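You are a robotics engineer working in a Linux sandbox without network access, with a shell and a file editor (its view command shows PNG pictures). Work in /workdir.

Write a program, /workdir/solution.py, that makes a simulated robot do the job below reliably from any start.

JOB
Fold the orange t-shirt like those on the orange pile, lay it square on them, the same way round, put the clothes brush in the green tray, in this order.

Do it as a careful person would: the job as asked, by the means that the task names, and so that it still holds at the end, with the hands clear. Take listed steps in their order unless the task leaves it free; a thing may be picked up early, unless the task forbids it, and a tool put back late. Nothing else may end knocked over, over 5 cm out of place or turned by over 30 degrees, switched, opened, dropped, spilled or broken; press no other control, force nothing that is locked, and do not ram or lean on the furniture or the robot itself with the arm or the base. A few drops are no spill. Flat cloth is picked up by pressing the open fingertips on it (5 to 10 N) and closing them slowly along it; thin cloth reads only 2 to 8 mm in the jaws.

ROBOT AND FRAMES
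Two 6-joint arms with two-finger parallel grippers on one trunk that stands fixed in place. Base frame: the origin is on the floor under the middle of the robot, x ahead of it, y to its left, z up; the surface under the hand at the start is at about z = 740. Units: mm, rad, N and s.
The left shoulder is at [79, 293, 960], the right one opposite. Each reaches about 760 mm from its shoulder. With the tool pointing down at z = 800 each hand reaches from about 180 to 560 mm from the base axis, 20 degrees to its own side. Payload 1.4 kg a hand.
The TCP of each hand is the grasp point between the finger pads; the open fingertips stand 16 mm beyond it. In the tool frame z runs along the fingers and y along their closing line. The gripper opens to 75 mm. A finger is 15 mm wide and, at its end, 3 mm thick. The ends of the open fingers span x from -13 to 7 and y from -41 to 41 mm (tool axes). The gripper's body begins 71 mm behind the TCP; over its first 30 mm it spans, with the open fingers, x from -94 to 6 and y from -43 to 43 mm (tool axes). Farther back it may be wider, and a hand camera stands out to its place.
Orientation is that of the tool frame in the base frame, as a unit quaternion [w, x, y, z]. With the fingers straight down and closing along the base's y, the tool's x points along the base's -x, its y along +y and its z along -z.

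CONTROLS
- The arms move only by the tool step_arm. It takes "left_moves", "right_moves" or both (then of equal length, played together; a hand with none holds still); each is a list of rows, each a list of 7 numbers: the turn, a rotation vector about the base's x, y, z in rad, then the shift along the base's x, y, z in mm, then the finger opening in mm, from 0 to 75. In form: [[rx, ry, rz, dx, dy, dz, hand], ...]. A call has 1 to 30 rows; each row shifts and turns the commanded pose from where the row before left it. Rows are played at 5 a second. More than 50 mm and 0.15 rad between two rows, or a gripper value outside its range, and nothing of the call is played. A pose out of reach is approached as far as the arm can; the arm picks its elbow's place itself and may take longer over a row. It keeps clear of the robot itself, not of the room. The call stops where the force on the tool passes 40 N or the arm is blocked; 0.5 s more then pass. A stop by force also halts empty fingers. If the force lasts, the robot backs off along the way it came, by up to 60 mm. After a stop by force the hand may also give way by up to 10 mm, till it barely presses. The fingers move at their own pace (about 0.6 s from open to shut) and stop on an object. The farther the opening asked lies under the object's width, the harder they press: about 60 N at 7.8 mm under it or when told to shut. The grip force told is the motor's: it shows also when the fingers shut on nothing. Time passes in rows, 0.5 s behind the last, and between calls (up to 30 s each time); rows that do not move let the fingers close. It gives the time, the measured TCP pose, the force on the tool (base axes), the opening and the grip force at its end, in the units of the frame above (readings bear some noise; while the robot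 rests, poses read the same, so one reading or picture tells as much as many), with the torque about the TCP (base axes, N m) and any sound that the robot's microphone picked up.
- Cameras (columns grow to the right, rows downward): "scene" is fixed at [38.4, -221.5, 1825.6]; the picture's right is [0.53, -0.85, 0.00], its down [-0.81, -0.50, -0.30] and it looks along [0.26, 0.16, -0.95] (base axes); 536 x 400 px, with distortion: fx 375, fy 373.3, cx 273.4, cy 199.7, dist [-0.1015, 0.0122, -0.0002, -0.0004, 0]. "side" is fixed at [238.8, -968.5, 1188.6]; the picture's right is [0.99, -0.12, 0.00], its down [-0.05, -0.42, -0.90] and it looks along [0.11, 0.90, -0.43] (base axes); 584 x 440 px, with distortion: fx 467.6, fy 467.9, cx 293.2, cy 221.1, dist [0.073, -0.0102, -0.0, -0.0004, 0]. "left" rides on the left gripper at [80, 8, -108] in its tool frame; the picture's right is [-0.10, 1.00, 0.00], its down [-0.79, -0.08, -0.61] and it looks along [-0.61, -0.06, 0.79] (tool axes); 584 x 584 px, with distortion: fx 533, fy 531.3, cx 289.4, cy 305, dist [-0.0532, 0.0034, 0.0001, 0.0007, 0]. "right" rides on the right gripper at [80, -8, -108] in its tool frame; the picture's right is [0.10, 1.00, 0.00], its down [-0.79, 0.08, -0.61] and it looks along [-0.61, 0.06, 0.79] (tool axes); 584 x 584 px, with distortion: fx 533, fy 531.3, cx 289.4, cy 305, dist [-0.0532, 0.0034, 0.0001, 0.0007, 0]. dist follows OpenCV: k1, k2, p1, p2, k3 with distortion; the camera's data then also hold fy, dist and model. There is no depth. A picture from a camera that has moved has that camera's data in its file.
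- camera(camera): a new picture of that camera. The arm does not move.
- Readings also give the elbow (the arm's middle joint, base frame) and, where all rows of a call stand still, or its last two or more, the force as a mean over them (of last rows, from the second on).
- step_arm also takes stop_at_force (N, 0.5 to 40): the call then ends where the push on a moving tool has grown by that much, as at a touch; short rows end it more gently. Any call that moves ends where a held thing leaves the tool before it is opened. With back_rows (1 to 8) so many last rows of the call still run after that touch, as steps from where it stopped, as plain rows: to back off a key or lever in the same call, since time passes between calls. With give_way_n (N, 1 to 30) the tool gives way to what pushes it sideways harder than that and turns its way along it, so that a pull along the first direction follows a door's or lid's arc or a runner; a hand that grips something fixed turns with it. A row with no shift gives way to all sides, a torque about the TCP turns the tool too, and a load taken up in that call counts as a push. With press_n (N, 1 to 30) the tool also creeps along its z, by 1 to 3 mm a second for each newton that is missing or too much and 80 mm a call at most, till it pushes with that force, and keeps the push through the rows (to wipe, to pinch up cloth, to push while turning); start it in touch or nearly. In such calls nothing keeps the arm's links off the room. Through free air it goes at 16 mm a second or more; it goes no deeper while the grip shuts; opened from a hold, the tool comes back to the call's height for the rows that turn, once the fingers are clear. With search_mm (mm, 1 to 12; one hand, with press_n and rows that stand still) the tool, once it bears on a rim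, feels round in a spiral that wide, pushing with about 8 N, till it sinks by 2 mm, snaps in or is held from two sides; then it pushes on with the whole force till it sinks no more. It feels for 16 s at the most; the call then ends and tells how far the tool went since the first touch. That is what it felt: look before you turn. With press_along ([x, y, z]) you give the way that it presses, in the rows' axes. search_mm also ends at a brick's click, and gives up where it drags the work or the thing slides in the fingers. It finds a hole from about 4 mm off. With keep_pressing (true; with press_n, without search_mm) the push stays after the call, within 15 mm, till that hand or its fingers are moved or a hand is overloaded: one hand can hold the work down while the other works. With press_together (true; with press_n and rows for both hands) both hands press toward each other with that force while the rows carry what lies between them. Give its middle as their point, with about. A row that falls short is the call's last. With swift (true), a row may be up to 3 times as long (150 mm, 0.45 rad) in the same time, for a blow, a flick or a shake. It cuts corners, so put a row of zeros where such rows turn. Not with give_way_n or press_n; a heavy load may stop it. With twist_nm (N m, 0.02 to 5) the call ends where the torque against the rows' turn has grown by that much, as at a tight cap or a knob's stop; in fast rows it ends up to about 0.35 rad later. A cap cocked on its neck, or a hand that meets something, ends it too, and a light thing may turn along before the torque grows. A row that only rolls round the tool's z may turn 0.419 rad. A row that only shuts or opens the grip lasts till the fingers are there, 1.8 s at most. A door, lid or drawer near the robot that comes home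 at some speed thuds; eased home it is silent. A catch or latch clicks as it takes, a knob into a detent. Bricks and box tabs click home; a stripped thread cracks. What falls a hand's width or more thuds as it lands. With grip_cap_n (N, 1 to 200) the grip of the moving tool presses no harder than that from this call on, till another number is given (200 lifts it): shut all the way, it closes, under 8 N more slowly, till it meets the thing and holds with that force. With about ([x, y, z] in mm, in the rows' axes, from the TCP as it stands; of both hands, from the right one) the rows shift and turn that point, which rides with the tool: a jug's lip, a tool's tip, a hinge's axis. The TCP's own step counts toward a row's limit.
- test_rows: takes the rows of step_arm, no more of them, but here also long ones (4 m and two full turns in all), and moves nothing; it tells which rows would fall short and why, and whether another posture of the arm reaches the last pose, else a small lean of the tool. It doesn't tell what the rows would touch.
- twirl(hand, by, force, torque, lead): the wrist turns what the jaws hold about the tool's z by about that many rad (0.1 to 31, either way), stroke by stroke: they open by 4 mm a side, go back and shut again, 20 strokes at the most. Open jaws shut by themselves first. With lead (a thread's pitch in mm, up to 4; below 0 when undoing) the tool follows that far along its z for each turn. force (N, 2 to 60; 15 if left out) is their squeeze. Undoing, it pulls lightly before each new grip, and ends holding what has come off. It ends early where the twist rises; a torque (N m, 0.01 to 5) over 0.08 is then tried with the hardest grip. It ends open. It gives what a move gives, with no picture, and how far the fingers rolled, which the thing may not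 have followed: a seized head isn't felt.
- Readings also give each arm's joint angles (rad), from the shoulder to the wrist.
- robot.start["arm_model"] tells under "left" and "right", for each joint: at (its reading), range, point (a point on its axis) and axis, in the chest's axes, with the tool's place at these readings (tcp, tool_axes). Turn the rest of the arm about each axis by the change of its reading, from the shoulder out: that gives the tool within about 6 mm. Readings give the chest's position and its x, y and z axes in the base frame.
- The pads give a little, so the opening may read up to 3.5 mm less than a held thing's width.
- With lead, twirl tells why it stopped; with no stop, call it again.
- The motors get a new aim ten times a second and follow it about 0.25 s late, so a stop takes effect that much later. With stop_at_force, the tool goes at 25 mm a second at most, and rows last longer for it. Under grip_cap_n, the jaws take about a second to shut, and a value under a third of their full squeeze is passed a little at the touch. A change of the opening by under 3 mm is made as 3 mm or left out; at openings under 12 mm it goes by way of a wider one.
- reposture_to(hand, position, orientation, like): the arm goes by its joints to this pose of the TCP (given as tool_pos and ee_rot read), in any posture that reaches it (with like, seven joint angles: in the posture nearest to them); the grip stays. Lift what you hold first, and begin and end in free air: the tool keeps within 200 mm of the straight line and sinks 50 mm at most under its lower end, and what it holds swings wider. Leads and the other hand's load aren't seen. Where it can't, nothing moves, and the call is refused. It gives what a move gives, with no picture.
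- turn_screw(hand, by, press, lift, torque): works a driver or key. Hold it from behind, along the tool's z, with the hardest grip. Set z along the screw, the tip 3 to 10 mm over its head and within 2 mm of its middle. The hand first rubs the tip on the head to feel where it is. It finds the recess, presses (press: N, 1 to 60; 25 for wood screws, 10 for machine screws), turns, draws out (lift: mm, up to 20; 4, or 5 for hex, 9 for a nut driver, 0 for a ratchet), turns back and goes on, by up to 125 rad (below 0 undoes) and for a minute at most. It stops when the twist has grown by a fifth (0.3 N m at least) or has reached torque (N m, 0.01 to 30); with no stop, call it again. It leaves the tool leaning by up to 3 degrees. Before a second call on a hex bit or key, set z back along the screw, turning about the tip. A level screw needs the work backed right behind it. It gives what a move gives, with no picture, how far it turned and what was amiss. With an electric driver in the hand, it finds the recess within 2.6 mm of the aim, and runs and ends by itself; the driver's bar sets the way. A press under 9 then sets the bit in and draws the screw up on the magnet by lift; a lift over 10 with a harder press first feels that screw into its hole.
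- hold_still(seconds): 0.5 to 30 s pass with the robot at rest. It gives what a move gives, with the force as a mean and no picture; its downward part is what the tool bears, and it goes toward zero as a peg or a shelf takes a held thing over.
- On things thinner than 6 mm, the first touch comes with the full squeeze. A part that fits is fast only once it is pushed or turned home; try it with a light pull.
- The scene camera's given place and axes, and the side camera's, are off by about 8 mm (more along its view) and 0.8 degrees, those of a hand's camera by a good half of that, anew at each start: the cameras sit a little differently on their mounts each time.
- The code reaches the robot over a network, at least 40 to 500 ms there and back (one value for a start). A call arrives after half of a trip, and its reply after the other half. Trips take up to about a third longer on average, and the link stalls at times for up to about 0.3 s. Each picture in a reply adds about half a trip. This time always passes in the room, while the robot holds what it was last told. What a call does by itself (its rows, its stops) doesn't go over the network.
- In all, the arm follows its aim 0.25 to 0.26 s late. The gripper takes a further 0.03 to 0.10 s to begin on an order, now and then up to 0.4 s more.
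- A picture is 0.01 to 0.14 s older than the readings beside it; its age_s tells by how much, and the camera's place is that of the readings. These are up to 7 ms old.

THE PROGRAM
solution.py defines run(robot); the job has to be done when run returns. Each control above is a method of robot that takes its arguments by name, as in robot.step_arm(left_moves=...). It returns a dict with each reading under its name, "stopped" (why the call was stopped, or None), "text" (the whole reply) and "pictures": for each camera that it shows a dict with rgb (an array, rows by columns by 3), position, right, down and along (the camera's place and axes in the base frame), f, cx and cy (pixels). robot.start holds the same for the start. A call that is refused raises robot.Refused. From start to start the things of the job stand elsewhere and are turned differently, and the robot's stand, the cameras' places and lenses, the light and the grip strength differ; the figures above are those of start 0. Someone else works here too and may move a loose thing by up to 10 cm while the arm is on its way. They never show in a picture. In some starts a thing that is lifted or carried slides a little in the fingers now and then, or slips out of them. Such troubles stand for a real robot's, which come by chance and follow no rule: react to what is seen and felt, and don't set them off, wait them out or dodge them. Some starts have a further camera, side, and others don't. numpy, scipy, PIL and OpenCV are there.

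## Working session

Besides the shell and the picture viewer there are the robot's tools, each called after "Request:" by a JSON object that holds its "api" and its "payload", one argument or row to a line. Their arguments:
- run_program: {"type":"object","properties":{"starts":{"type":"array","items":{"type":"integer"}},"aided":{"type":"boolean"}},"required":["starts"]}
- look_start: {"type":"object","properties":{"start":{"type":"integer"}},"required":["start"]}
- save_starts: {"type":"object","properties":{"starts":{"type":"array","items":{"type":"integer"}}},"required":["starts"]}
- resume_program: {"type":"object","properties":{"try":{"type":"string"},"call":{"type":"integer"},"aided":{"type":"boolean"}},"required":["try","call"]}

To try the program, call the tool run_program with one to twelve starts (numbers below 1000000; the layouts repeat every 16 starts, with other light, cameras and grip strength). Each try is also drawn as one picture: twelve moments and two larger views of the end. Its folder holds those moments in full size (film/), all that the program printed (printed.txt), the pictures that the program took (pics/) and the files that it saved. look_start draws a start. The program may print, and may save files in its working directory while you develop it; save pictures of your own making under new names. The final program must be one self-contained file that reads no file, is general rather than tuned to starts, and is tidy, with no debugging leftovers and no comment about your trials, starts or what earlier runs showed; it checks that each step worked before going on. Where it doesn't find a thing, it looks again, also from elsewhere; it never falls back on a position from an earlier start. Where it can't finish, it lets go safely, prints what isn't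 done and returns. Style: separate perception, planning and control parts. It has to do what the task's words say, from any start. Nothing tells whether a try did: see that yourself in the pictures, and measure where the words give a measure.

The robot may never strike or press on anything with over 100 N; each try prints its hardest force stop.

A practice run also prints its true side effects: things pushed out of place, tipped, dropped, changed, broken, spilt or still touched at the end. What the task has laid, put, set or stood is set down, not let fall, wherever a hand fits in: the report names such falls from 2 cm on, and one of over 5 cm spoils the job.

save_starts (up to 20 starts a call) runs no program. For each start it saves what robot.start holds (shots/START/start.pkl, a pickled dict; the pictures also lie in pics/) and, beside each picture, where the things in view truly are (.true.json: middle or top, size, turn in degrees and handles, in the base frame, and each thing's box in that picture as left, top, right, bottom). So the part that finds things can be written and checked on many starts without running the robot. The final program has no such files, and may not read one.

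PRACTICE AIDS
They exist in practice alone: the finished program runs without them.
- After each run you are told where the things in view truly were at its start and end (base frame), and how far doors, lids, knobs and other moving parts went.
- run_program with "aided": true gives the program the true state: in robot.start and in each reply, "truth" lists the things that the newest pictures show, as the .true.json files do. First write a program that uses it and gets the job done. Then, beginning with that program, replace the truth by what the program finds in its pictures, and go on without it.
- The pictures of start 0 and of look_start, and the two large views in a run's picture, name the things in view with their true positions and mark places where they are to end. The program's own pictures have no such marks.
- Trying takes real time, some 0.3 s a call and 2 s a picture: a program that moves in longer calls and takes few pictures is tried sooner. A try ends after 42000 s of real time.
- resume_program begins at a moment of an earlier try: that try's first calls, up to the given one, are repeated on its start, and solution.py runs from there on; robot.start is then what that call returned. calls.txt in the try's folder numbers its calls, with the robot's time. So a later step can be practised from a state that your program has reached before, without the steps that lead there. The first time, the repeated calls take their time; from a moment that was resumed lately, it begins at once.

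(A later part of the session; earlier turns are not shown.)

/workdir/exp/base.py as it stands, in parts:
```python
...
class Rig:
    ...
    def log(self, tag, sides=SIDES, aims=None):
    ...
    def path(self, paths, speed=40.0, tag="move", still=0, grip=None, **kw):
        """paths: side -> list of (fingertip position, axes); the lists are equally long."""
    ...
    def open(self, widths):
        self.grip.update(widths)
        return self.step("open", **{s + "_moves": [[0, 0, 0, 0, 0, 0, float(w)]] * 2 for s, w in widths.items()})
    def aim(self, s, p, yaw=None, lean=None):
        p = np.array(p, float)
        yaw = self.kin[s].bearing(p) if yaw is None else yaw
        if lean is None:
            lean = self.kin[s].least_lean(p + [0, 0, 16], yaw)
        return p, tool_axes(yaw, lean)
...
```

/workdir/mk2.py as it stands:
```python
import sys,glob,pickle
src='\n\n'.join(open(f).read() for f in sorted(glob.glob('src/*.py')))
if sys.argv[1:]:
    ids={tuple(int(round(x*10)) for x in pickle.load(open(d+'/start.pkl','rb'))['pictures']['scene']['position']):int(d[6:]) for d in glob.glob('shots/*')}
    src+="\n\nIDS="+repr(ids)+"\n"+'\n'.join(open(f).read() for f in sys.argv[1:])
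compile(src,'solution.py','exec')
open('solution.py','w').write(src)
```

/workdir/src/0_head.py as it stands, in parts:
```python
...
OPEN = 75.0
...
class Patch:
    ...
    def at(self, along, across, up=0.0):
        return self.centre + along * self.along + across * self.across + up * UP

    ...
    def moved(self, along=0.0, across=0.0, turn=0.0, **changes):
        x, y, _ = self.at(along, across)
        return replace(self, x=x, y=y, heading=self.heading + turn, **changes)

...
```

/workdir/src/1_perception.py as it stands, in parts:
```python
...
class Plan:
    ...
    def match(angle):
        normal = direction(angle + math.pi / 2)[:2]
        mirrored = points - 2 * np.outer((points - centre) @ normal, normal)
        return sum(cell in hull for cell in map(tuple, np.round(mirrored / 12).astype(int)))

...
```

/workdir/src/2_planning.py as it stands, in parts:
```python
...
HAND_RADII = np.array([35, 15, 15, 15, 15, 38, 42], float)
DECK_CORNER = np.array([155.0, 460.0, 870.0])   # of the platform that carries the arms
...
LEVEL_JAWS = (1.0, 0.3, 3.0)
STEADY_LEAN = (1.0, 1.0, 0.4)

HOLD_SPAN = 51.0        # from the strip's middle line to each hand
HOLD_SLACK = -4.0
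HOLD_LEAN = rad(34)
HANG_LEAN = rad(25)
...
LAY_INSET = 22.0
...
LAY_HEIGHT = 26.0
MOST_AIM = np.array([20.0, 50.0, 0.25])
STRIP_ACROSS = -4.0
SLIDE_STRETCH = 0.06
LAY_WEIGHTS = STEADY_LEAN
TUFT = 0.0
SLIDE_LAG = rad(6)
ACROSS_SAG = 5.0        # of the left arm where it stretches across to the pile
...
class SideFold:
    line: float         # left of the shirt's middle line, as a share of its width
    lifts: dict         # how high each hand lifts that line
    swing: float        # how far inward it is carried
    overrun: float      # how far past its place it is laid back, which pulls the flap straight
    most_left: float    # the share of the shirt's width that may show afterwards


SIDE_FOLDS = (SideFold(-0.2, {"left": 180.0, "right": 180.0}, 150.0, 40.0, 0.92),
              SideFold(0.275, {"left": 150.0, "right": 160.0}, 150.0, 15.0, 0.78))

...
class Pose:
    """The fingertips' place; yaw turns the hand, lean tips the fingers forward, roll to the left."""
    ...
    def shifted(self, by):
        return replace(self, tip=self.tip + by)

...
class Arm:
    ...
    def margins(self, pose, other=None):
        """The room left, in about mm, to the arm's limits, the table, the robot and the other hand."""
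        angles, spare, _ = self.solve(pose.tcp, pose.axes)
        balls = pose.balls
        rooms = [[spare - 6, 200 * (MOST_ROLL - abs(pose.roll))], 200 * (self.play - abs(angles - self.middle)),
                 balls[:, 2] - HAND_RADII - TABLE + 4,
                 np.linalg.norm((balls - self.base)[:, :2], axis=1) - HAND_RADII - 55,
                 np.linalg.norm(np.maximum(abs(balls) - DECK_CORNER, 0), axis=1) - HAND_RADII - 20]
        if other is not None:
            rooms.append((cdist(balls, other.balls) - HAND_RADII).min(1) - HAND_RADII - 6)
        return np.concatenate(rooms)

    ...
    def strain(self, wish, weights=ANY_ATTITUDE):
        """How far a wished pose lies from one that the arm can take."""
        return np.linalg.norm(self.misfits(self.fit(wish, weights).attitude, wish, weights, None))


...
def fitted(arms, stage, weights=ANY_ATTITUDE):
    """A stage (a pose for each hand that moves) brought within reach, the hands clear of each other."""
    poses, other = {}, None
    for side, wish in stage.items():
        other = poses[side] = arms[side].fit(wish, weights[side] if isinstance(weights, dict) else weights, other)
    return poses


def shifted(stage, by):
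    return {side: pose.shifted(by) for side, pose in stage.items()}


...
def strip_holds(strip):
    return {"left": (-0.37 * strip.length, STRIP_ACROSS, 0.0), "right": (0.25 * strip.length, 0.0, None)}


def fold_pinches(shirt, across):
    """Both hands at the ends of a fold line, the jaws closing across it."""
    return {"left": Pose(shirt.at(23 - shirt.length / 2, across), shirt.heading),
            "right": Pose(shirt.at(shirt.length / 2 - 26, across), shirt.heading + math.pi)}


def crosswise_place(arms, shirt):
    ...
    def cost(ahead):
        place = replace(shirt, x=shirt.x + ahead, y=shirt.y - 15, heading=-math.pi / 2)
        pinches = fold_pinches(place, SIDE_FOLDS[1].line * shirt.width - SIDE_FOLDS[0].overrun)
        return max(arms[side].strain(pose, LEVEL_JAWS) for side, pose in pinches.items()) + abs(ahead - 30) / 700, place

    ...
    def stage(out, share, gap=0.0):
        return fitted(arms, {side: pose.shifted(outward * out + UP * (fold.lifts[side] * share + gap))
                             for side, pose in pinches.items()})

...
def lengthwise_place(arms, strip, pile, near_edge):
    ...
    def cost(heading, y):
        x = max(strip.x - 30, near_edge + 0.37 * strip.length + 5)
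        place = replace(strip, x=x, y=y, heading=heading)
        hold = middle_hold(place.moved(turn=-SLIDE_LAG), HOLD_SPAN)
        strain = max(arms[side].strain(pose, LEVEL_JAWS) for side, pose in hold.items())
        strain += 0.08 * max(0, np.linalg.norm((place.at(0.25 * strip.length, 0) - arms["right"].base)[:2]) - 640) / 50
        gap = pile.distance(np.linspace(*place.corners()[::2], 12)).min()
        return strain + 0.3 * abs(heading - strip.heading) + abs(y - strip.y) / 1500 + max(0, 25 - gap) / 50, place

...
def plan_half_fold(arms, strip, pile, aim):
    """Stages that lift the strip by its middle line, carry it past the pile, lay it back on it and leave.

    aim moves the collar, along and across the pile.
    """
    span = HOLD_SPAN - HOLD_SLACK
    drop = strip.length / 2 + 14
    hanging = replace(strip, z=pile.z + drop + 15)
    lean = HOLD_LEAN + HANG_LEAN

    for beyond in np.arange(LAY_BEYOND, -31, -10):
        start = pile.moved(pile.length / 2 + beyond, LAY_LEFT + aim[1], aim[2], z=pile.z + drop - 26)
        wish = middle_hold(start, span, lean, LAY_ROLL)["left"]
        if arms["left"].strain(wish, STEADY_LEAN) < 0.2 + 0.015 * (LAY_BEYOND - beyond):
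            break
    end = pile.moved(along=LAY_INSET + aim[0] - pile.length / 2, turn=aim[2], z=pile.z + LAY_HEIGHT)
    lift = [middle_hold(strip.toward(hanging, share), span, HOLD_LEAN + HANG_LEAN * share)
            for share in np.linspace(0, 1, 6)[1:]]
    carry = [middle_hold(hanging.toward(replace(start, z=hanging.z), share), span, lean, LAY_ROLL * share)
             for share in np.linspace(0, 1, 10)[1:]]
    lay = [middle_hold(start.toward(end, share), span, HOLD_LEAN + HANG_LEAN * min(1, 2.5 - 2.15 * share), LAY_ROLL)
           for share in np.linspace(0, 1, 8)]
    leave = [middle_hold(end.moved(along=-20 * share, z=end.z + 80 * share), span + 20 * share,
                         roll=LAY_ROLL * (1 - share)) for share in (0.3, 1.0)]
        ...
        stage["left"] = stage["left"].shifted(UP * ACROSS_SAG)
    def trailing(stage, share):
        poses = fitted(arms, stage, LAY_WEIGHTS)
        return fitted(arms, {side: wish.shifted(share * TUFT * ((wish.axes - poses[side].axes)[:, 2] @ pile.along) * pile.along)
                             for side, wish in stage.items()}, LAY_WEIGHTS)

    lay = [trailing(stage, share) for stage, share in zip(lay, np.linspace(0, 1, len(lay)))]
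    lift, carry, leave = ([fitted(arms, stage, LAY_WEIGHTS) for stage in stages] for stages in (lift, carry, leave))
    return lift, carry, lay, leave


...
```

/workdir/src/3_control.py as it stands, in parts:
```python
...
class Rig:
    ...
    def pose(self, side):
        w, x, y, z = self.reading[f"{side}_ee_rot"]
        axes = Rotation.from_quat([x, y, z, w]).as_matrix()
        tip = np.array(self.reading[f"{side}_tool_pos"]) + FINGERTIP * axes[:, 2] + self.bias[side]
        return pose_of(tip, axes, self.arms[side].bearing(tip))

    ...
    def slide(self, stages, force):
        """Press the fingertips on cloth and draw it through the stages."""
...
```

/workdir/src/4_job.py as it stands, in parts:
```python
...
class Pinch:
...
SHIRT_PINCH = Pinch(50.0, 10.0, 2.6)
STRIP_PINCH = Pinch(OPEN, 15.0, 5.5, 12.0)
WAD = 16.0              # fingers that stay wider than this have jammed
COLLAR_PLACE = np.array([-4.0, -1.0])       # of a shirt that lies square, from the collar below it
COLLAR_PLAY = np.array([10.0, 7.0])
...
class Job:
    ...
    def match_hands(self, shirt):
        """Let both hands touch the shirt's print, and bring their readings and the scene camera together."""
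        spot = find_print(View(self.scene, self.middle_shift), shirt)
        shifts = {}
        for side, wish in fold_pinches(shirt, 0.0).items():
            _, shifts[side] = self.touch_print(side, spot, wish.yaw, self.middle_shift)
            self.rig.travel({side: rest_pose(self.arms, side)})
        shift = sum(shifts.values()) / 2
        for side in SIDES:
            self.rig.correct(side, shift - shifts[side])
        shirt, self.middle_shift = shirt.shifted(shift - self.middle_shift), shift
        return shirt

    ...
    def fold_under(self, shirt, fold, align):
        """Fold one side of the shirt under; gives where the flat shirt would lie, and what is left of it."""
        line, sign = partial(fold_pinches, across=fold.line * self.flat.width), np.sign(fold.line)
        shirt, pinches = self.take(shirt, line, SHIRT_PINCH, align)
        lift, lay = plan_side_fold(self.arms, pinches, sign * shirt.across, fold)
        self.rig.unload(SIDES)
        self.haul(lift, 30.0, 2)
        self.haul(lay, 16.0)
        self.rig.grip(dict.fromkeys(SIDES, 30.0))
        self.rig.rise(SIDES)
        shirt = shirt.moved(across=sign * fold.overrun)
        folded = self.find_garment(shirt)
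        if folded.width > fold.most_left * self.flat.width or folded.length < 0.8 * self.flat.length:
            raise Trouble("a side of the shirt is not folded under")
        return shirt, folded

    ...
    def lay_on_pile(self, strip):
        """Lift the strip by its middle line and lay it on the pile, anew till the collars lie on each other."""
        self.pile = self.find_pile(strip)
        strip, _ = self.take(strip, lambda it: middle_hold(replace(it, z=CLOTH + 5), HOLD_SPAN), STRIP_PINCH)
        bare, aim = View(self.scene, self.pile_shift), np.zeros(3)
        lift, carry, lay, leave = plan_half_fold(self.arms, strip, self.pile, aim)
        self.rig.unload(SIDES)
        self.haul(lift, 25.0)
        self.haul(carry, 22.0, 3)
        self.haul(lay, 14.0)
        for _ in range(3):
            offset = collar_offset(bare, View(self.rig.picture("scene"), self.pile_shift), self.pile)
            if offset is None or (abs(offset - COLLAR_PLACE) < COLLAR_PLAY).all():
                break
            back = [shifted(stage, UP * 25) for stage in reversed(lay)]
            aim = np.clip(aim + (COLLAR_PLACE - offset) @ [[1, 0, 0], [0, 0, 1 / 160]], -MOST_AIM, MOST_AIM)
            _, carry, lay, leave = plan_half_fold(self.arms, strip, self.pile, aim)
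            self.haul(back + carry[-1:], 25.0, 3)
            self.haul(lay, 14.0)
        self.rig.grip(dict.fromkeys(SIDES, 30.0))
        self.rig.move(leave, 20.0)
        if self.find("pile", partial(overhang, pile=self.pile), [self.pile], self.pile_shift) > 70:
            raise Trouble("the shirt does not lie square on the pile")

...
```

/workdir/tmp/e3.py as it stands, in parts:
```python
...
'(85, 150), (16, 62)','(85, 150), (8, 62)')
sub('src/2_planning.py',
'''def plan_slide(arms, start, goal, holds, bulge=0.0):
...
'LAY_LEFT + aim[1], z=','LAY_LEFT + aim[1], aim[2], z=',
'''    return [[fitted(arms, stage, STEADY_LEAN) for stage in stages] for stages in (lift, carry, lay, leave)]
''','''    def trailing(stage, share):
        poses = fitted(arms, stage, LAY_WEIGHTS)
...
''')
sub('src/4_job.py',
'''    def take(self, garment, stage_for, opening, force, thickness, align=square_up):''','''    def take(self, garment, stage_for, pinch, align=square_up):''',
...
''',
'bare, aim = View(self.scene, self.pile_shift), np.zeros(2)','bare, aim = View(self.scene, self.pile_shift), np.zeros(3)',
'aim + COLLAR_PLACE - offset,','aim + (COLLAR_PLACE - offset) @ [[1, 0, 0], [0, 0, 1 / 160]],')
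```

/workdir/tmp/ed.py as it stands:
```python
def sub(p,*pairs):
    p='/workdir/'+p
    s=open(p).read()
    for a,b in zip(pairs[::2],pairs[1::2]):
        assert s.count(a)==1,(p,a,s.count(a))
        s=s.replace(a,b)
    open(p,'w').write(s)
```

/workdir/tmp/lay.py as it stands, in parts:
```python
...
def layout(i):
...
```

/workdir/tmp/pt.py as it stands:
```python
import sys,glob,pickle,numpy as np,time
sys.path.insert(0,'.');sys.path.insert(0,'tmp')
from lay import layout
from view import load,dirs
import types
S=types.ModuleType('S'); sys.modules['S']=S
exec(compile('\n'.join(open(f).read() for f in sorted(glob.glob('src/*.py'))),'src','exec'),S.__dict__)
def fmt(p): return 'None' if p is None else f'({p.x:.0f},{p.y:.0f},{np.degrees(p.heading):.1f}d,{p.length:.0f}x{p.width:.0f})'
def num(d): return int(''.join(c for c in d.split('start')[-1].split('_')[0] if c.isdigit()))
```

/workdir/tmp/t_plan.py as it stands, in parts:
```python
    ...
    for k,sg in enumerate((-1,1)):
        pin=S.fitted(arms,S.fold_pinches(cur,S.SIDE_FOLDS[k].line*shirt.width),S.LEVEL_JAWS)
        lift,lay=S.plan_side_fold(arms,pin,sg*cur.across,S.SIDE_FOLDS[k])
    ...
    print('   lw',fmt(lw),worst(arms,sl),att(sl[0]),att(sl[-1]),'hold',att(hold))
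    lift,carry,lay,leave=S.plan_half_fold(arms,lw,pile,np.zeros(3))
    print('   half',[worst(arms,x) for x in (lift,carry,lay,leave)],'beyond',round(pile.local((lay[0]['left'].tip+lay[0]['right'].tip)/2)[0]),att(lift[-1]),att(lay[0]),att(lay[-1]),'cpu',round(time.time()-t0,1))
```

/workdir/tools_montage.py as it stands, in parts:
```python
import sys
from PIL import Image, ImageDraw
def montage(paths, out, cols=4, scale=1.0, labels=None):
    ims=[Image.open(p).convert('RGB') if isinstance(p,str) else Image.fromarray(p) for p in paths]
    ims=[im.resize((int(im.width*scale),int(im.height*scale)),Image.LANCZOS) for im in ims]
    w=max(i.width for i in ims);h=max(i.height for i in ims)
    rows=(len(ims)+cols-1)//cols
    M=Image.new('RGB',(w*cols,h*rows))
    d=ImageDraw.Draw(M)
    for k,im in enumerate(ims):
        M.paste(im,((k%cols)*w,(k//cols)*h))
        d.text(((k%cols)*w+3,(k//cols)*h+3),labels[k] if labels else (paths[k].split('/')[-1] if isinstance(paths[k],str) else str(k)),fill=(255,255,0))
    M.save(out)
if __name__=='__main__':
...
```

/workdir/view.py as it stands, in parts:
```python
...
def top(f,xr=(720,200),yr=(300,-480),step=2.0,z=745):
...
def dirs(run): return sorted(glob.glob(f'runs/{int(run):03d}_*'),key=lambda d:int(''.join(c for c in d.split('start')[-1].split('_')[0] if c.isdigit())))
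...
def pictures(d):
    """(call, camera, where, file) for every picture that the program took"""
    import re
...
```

View /workdir/tmp/a.png

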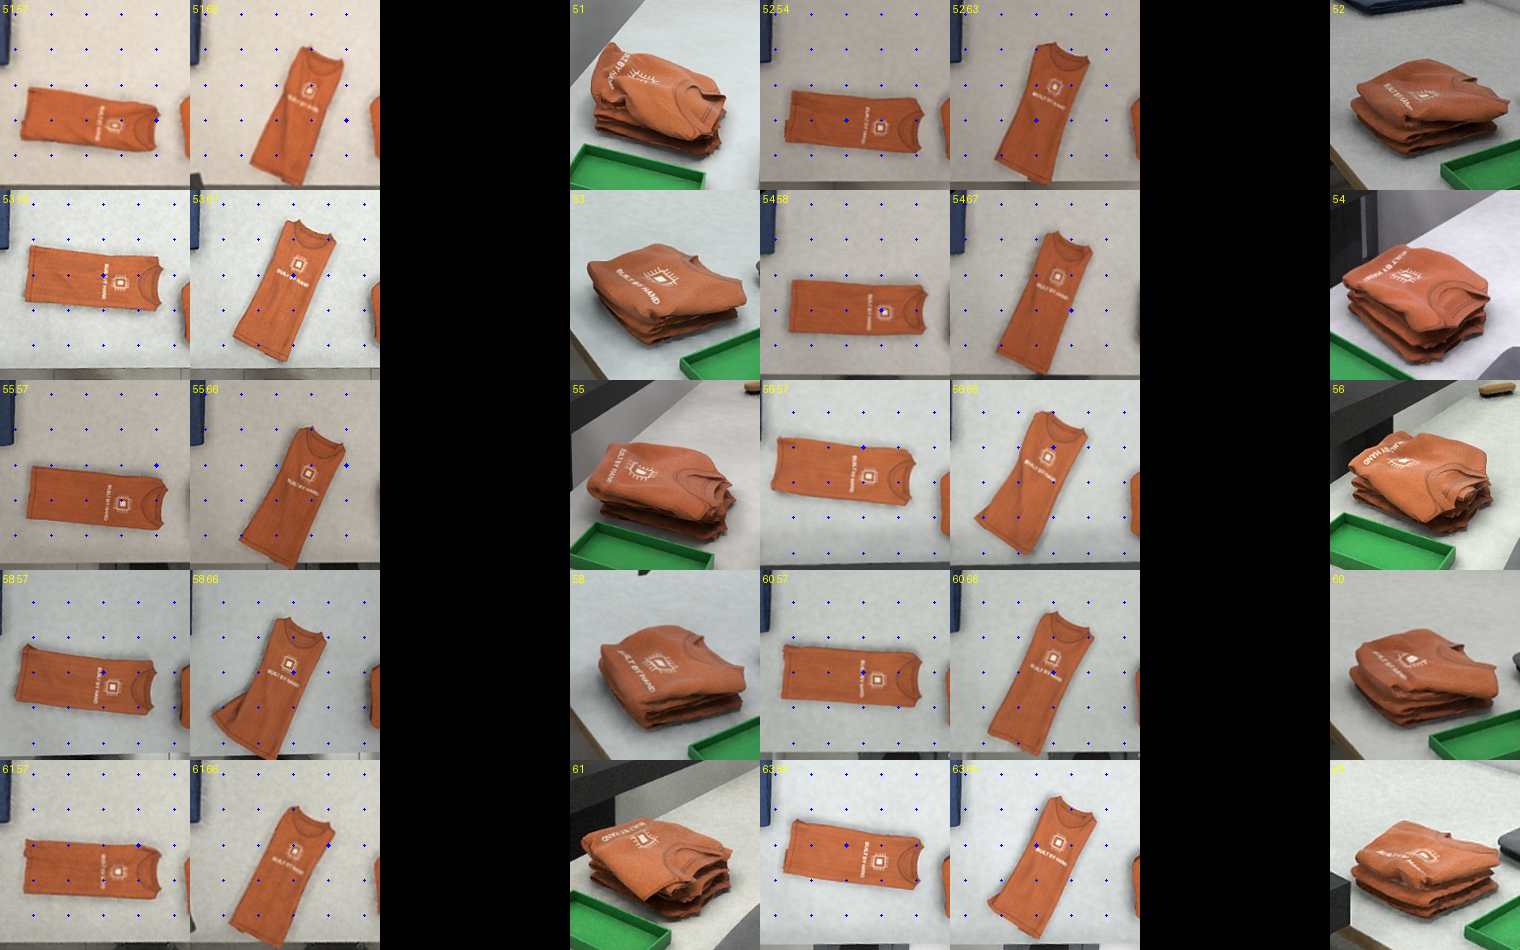

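```bash
cd /workdir
cat > tmp/hg.py <<'EOF'
import sys,re,ast,numpy as np
sys.path.insert(0,'.');sys.path.insert(0,'tmp')
from view import *
from lay import layout
from tools_montage import montage
def I(a): return ','.join(f'{x:.0f}' for x in np.ravel(a))
def hands(l): return {m[0]:(np.array(m[1].split(),float),np.array(m[2].split(),float)) for m in re.findall(r'\| ([lr])\d+ \[([-\d ]+)\] \[([-\d ]+)\]',l)}
ims=[];lab=[]
for d in dirs(sys.argv[1]):
    n=int(d.split('start')[-1]); pl=layout(n%16)['folded orange t-shirt']; pc=np.array(pl['centre'][:2]); th=np.radians(pl['yaw']+90); F=np.array([[np.cos(th),np.sin(th)],[-np.sin(th),np.cos(th)]])
    L=open(d+'/log.txt').read().split('\n'); H={}; P={k:f for k,c,w,f in pictures(d)}
    for i,l in enumerate(L):
        if ' t=' in l: H.update(hands(l))
        if l.startswith('CYCLE hang'):
            t=ast.literal_eval(L[i+2]); c=np.array(t['own_corners']+[t['neck']]); m=(H['l'][0]+H['r'][0])/2; q=(c[:,:2]-m[:2])@F.T; z=c[:,2]-m[2]
            out=f"{n} hang neck {I(q[4])} z{z[4]:.0f} hem {I(q[0])} z{z[0]:.0f} {I(q[1])} z{z[1]:.0f} cuffs {I(q[2:4,1])} dz {H['l'][0][2]-H['r'][0][2]:.0f}"
        if l.startswith('CYCLE laid base'):
            t=ast.literal_eval(L[i+2]); c=(np.array(t['own_corners'][:2]+[t['neck']])[:,:2]-pc)@F.T
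            print(out,'| laid neck',I(c[2]),'hem',I(c[:2]))
            k=int(re.match(r'\[(\d+)',L[i+1])[1]); ims.append(top(P[k],(pc[0]+150,pc[0]-150),(pc[1]+150,pc[1]-150),1.0,z=795)[:300,:300]); lab.append(str(n))
montage(ims,'tmp/a.png',5,1,lab)
EOF
python3 tmp/hg.py 023
```

```text
51 hang neck 43,-9 z-148 hem -35,78 z-80 -33,-36 z-176 cuffs 25,-46 dz 6 | laid neck 87,-41 hem -8,88,74,-33
52 hang neck 24,-63 z-150 hem 15,33 z-174 2,-54 z-184 cuffs 4,-24 dz 5 | laid neck 91,-43 hem 89,46,81,-66
53 hang neck 16,0 z-156 hem 9,46 z-142 -22,-15 z-164 cuffs 18,-41 dz 3 | laid neck 85,-7 hem 57,50,69,-23
54 hang neck 33,16 z-147 hem -21,30 z-155 -7,-27 z-157 cuffs 22,-42 dz 8 | laid neck 92,2 hem 58,35,70,-29
55 hang neck 25,-15 z-148 hem -18,54 z-158 -6,-53 z-172 cuffs 33,-23 dz 3 | laid neck 77,-29 hem 67,50,89,-66
56 hang neck 35,-32 z-158 hem 13,53 z-161 6,-41 z-175 cuffs 17,-31 dz 4 | laid neck 85,-37 hem 71,70,87,-67
58 hang neck 43,31 z-142 hem 35,87 z-152 14,-21 z-166 cuffs 28,-35 dz 9 | laid neck 82,-4 hem 74,69,76,-53
60 hang neck 45,-4 z-158 hem 11,61 z-186 15,-33 z-166 cuffs 13,-53 dz 9 | laid neck 90,-17 hem 98,97,76,-45
61 hang neck 28,-5 z-146 hem -12,34 z-178 -6,-17 z-164 cuffs 31,-51 dz 11 | laid neck 81,-18 hem 91,26,81,-41
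63 hang neck 44,-22 z-154 hem 21,72 z-185 12,-56 z-182 cuffs 15,-60 dz 4 | laid neck 88,-25 hem 93,92,95,-64
```

View /workdir/tmp/a.png

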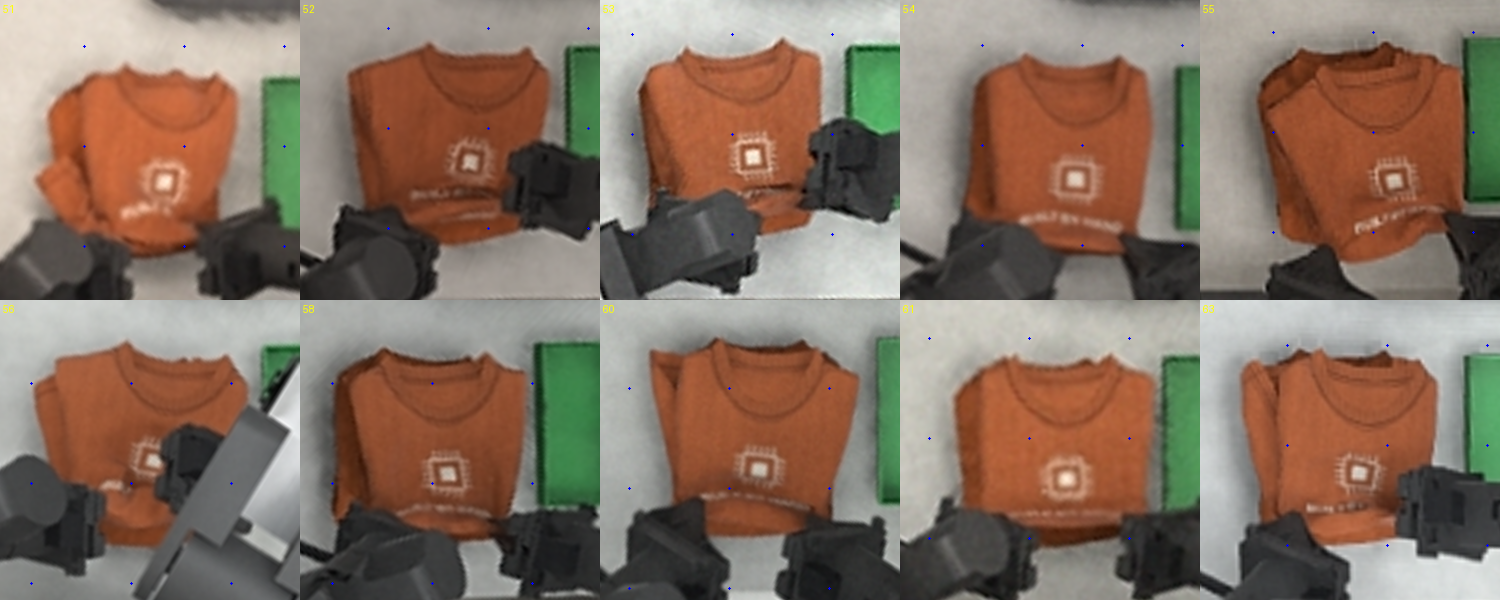

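```bash
cd /workdir/tmp && cat > e4.py <<'EOF'
from ed import sub
sub('src/2_planning.py',
'''    line: float         # left of the shirt's middle line, as a share of its width
''','''    line: dict          # left of the shirt's middle line at each hand, as a share of its width
''',
'''SIDE_FOLDS = (SideFold(-0.2, {"left": 180.0, "right": 180.0}, 150.0, 40.0, 0.92),
              SideFold(0.275, {''','''SIDE_FOLDS = (SideFold({"left": -0.19, "right": -0.205}, {"left": 180.0, "right": 180.0}, 150.0, 40.0, 0.92),
              SideFold({"left": 0.245, "right": 0.28}, {''',
'''def fold_pinches(shirt, across):
    """Both hands at the ends of a fold line, the jaws closing across it."""
    return {"left": Pose(shirt.at(23 - shirt.length / 2, across), shirt.heading),
            "right": Pose(shirt.at(shirt.length / 2 - 26, across), shirt.heading + math.pi)}
''','''def fold_pinches(shirt, line, width):
    """The left hand at the hem and the right one at the shoulder, the jaws closing across a fold line."""
    return {"left": Pose(shirt.at(23 - shirt.length / 2, line["left"] * width), shirt.heading),
            "right": Pose(shirt.at(shirt.length / 2 - 26, line["right"] * width), shirt.heading + math.pi)}
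''',
'fold_pinches(place, SIDE_FOLDS[1].line * shirt.width - SIDE_FOLDS[0].overrun)','fold_pinches(place.moved(across=-SIDE_FOLDS[0].overrun), SIDE_FOLDS[1].line, shirt.width)',
'STRIP_ACROSS = -4.0\nSLIDE_STRETCH = 0.06\nLAY_WEIGHTS = STEADY_LEAN\nTUFT = 0.0\n','SLIDE_STRETCH = 0.05\n',
'STRIP_ACROSS, 0.0)','3.0, 0.0)',
'HOLD_SPAN = 51.0 ','HOLD_SPAN = 50.0 ',
'MOST_AIM = np.array([20.0, 50.0, 0.25])','MOST_AIM = np.array([20.0, 40.0])',
'''        strain = max(arms[side].strain(pose, LEVEL_JAWS) for side, pose in hold.items())
''','''        strain = 2.5 * max(arms[side].strain(pose, LEVEL_JAWS) for side, pose in hold.items())
''',
'''    aim moves the collar, along and across the pile.
''','''    aim moves the collar along and across the pile: the upper half follows the hands' line, the lower their path.
''',
'LAY_LEFT + aim[1], aim[2], z=','LAY_LEFT - 0.7 * aim[1], turn, z=',
'''pile.moved(along=LAY_INSET + aim[0] - pile.length / 2, turn=aim[2], z=''','''pile.moved(LAY_INSET + aim[0] - pile.length / 2, 0.3 * aim[1], turn, z=''',
'''    lean = HOLD_LEAN + HANG_LEAN

''','''    lean, turn = HOLD_LEAN + HANG_LEAN, aim[1] / 210
''',
'''    def trailing(stage, share):
        poses = fitted(arms, stage, LAY_WEIGHTS)
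        return fitted(arms, {side: wish.shifted(share * TUFT * ((wish.axes - poses[side].axes)[:, 2] @ pile.along) * pile.along)
                             for side, wish in stage.items()}, LAY_WEIGHTS)

    lay = [trailing(stage, share) for stage, share in zip(lay, np.linspace(0, 1, len(lay)))]
    lift, carry, leave = ([fitted(arms, stage, LAY_WEIGHTS) for stage in stages] for stages in (lift, carry, leave))
    return lift, carry, lay, leave
''','''    return [[fitted(arms, stage, STEADY_LEAN) for stage in stages] for stages in (lift, carry, lay, leave)]
''')
sub('src/4_job.py',
'Pinch(OPEN, 15.0, 5.5, 12.0)','Pinch(OPEN, 15.0, 5.5, 3.0)',
'np.zeros(3)\n        lift,','np.zeros(2)\n        lift,',
'aim + (COLLAR_PLACE - offset) @ [[1, 0, 0], [0, 0, 1 / 160]],','aim + COLLAR_PLACE - offset,',
'fold_pinches(shirt, 0.0).items()','fold_pinches(shirt, SIDE_FOLDS[0].line, shirt.width).items()',
'partial(fold_pinches, across=fold.line * self.flat.width), np.sign(fold.line)','partial(fold_pinches, line=fold.line, width=self.flat.width), np.sign(fold.line["left"])',
'COLLAR_PLACE = np.array([-4.0, -1.0]) ','COLLAR_PLACE = np.array([-3.0, -3.0]) ')
EOF
python3 e4.py && cd .. && sed -i 's/np.zeros(3))/np.zeros(2))/; s/S.fold_pinches(cur,S.SIDE_FOLDS\[k\].line\*shirt.width)/S.fold_pinches(cur,S.SIDE_FOLDS[k].line,shirt.width)/' tmp/t_plan.py && python3 tmp/t_plan.py 3 4 6 7 9 8 14 | grep "lw"; sed -i 's/STOP(pinch)//' an.py; python3 mk2.py exp/dbg.py
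```

```text
   lw (532,80,-10.0d,381x150) 8 [-90  10   0] [-6 24  5] [-10  10   0] [ 73  42 -20] hold [-100   34    0] [80 34  0]
   lw (532,-30,0.0d,381x150) 8 [-90  10   0] [-24  10   0] [ 0 10  0] [65 36 -9] hold [-90  34   0] [90 34  0]
   lw (532,70,-10.0d,381x150) 8 [-90  10   0] [-10  11   0] [-10  10   0] [ 69  42 -16] hold [-100   34    0] [80 34  0]
   lw (432,140,-20.0d,381x150) 8 [-90  10   0] [ 7 10  0] [-20   0   0] [77 32 -6] hold [-110   34    0] [70 34  0]
   lw (532,60,-10.0d,381x150) 8 [-90  10   0] [-9 17  3] [-10  10   0] [ 70  42 -14] hold [-100   34    0] [80 34  0]
   lw (402,20,-20.0d,381x150) 7 [-90  10   0] [-4 10  0] [-20 -13   0] [66 10  0] hold [-110   34    0] [70 34  0]
   lw (387,120,-20.0d,381x150) -55 [-90  10   0] [ 6 10  0] [-20  10   0] [76 21 -3] hold [-110   34    0] [70 34  0]
```

```bash
cd /workdir/tmp && python3 - <<'EOF'
from ed import sub
sub('src/2_planning.py',
'''        balls = pose.balls
''','''        balls = pose.balls
        off_deck = abs(balls) - DECK_CORNER
''',
'np.linalg.norm(np.maximum(abs(balls) - DECK_CORNER, 0), axis=1) - HAND_RADII - 20]','np.linalg.norm(np.maximum(off_deck, 0), axis=1) + np.minimum(off_deck.max(1), 0) - HAND_RADII - 20]')
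EOF
cd .. && python3 tmp/t_plan.py 8 14 13 7 | grep "lw\|half"; python3 mk2.py exp/dbg.py
```

```text
   lw (402,20,-20.0d,381x150) 7 [-90  10   0] [-4 10  0] [-21 -13   0] [66 10  0] hold [-110   34    0] [70 34  0]
   half [8, 8, 8, 7] beyond 149 [-109   59    5] [70 59  0] [-92  61  27] [ 78  53 -11] [-93  43  18] [78 33 10] cpu 0.6
   lw (387,120,-20.0d,381x150) 7 [-90  10   0] [ 6 10  0] [-20 -19   0] [76 21 -3] hold [-110   34    0] [70 34  0]
   half [8, 8, 8, 7] beyond 150 [-104   55   12] [70 59  0] [-83  59  18] [ 93  57 -13] [-83  43  15] [92 38 -9] cpu 0.7
   lw (432,120,-20.0d,381x150) 7 [-90  10   0] [ 4 10  0] [-20   0   0] [74 29 -5] hold [-110   34    0] [70 34  0]
   half [8, 8, 8, 23] beyond 150 [-102   56   15] [70 59  0] [-89  59  18] [ 90  58 -18] [-89  43  18] [ 90  42 -16] cpu 0.7
   lw (432,140,-20.0d,381x150) 8 [-90  10   0] [ 7 10  0] [-20   0   0] [77 32 -6] hold [-110   34    0] [70 34  0]
   half [8, 8, 8, 34] beyond 150 [-100   55   15] [70 59  0] [-83  59  18] [ 97  59 -18] [-83  43  18] [ 97  43 -18] cpu 0.8
```

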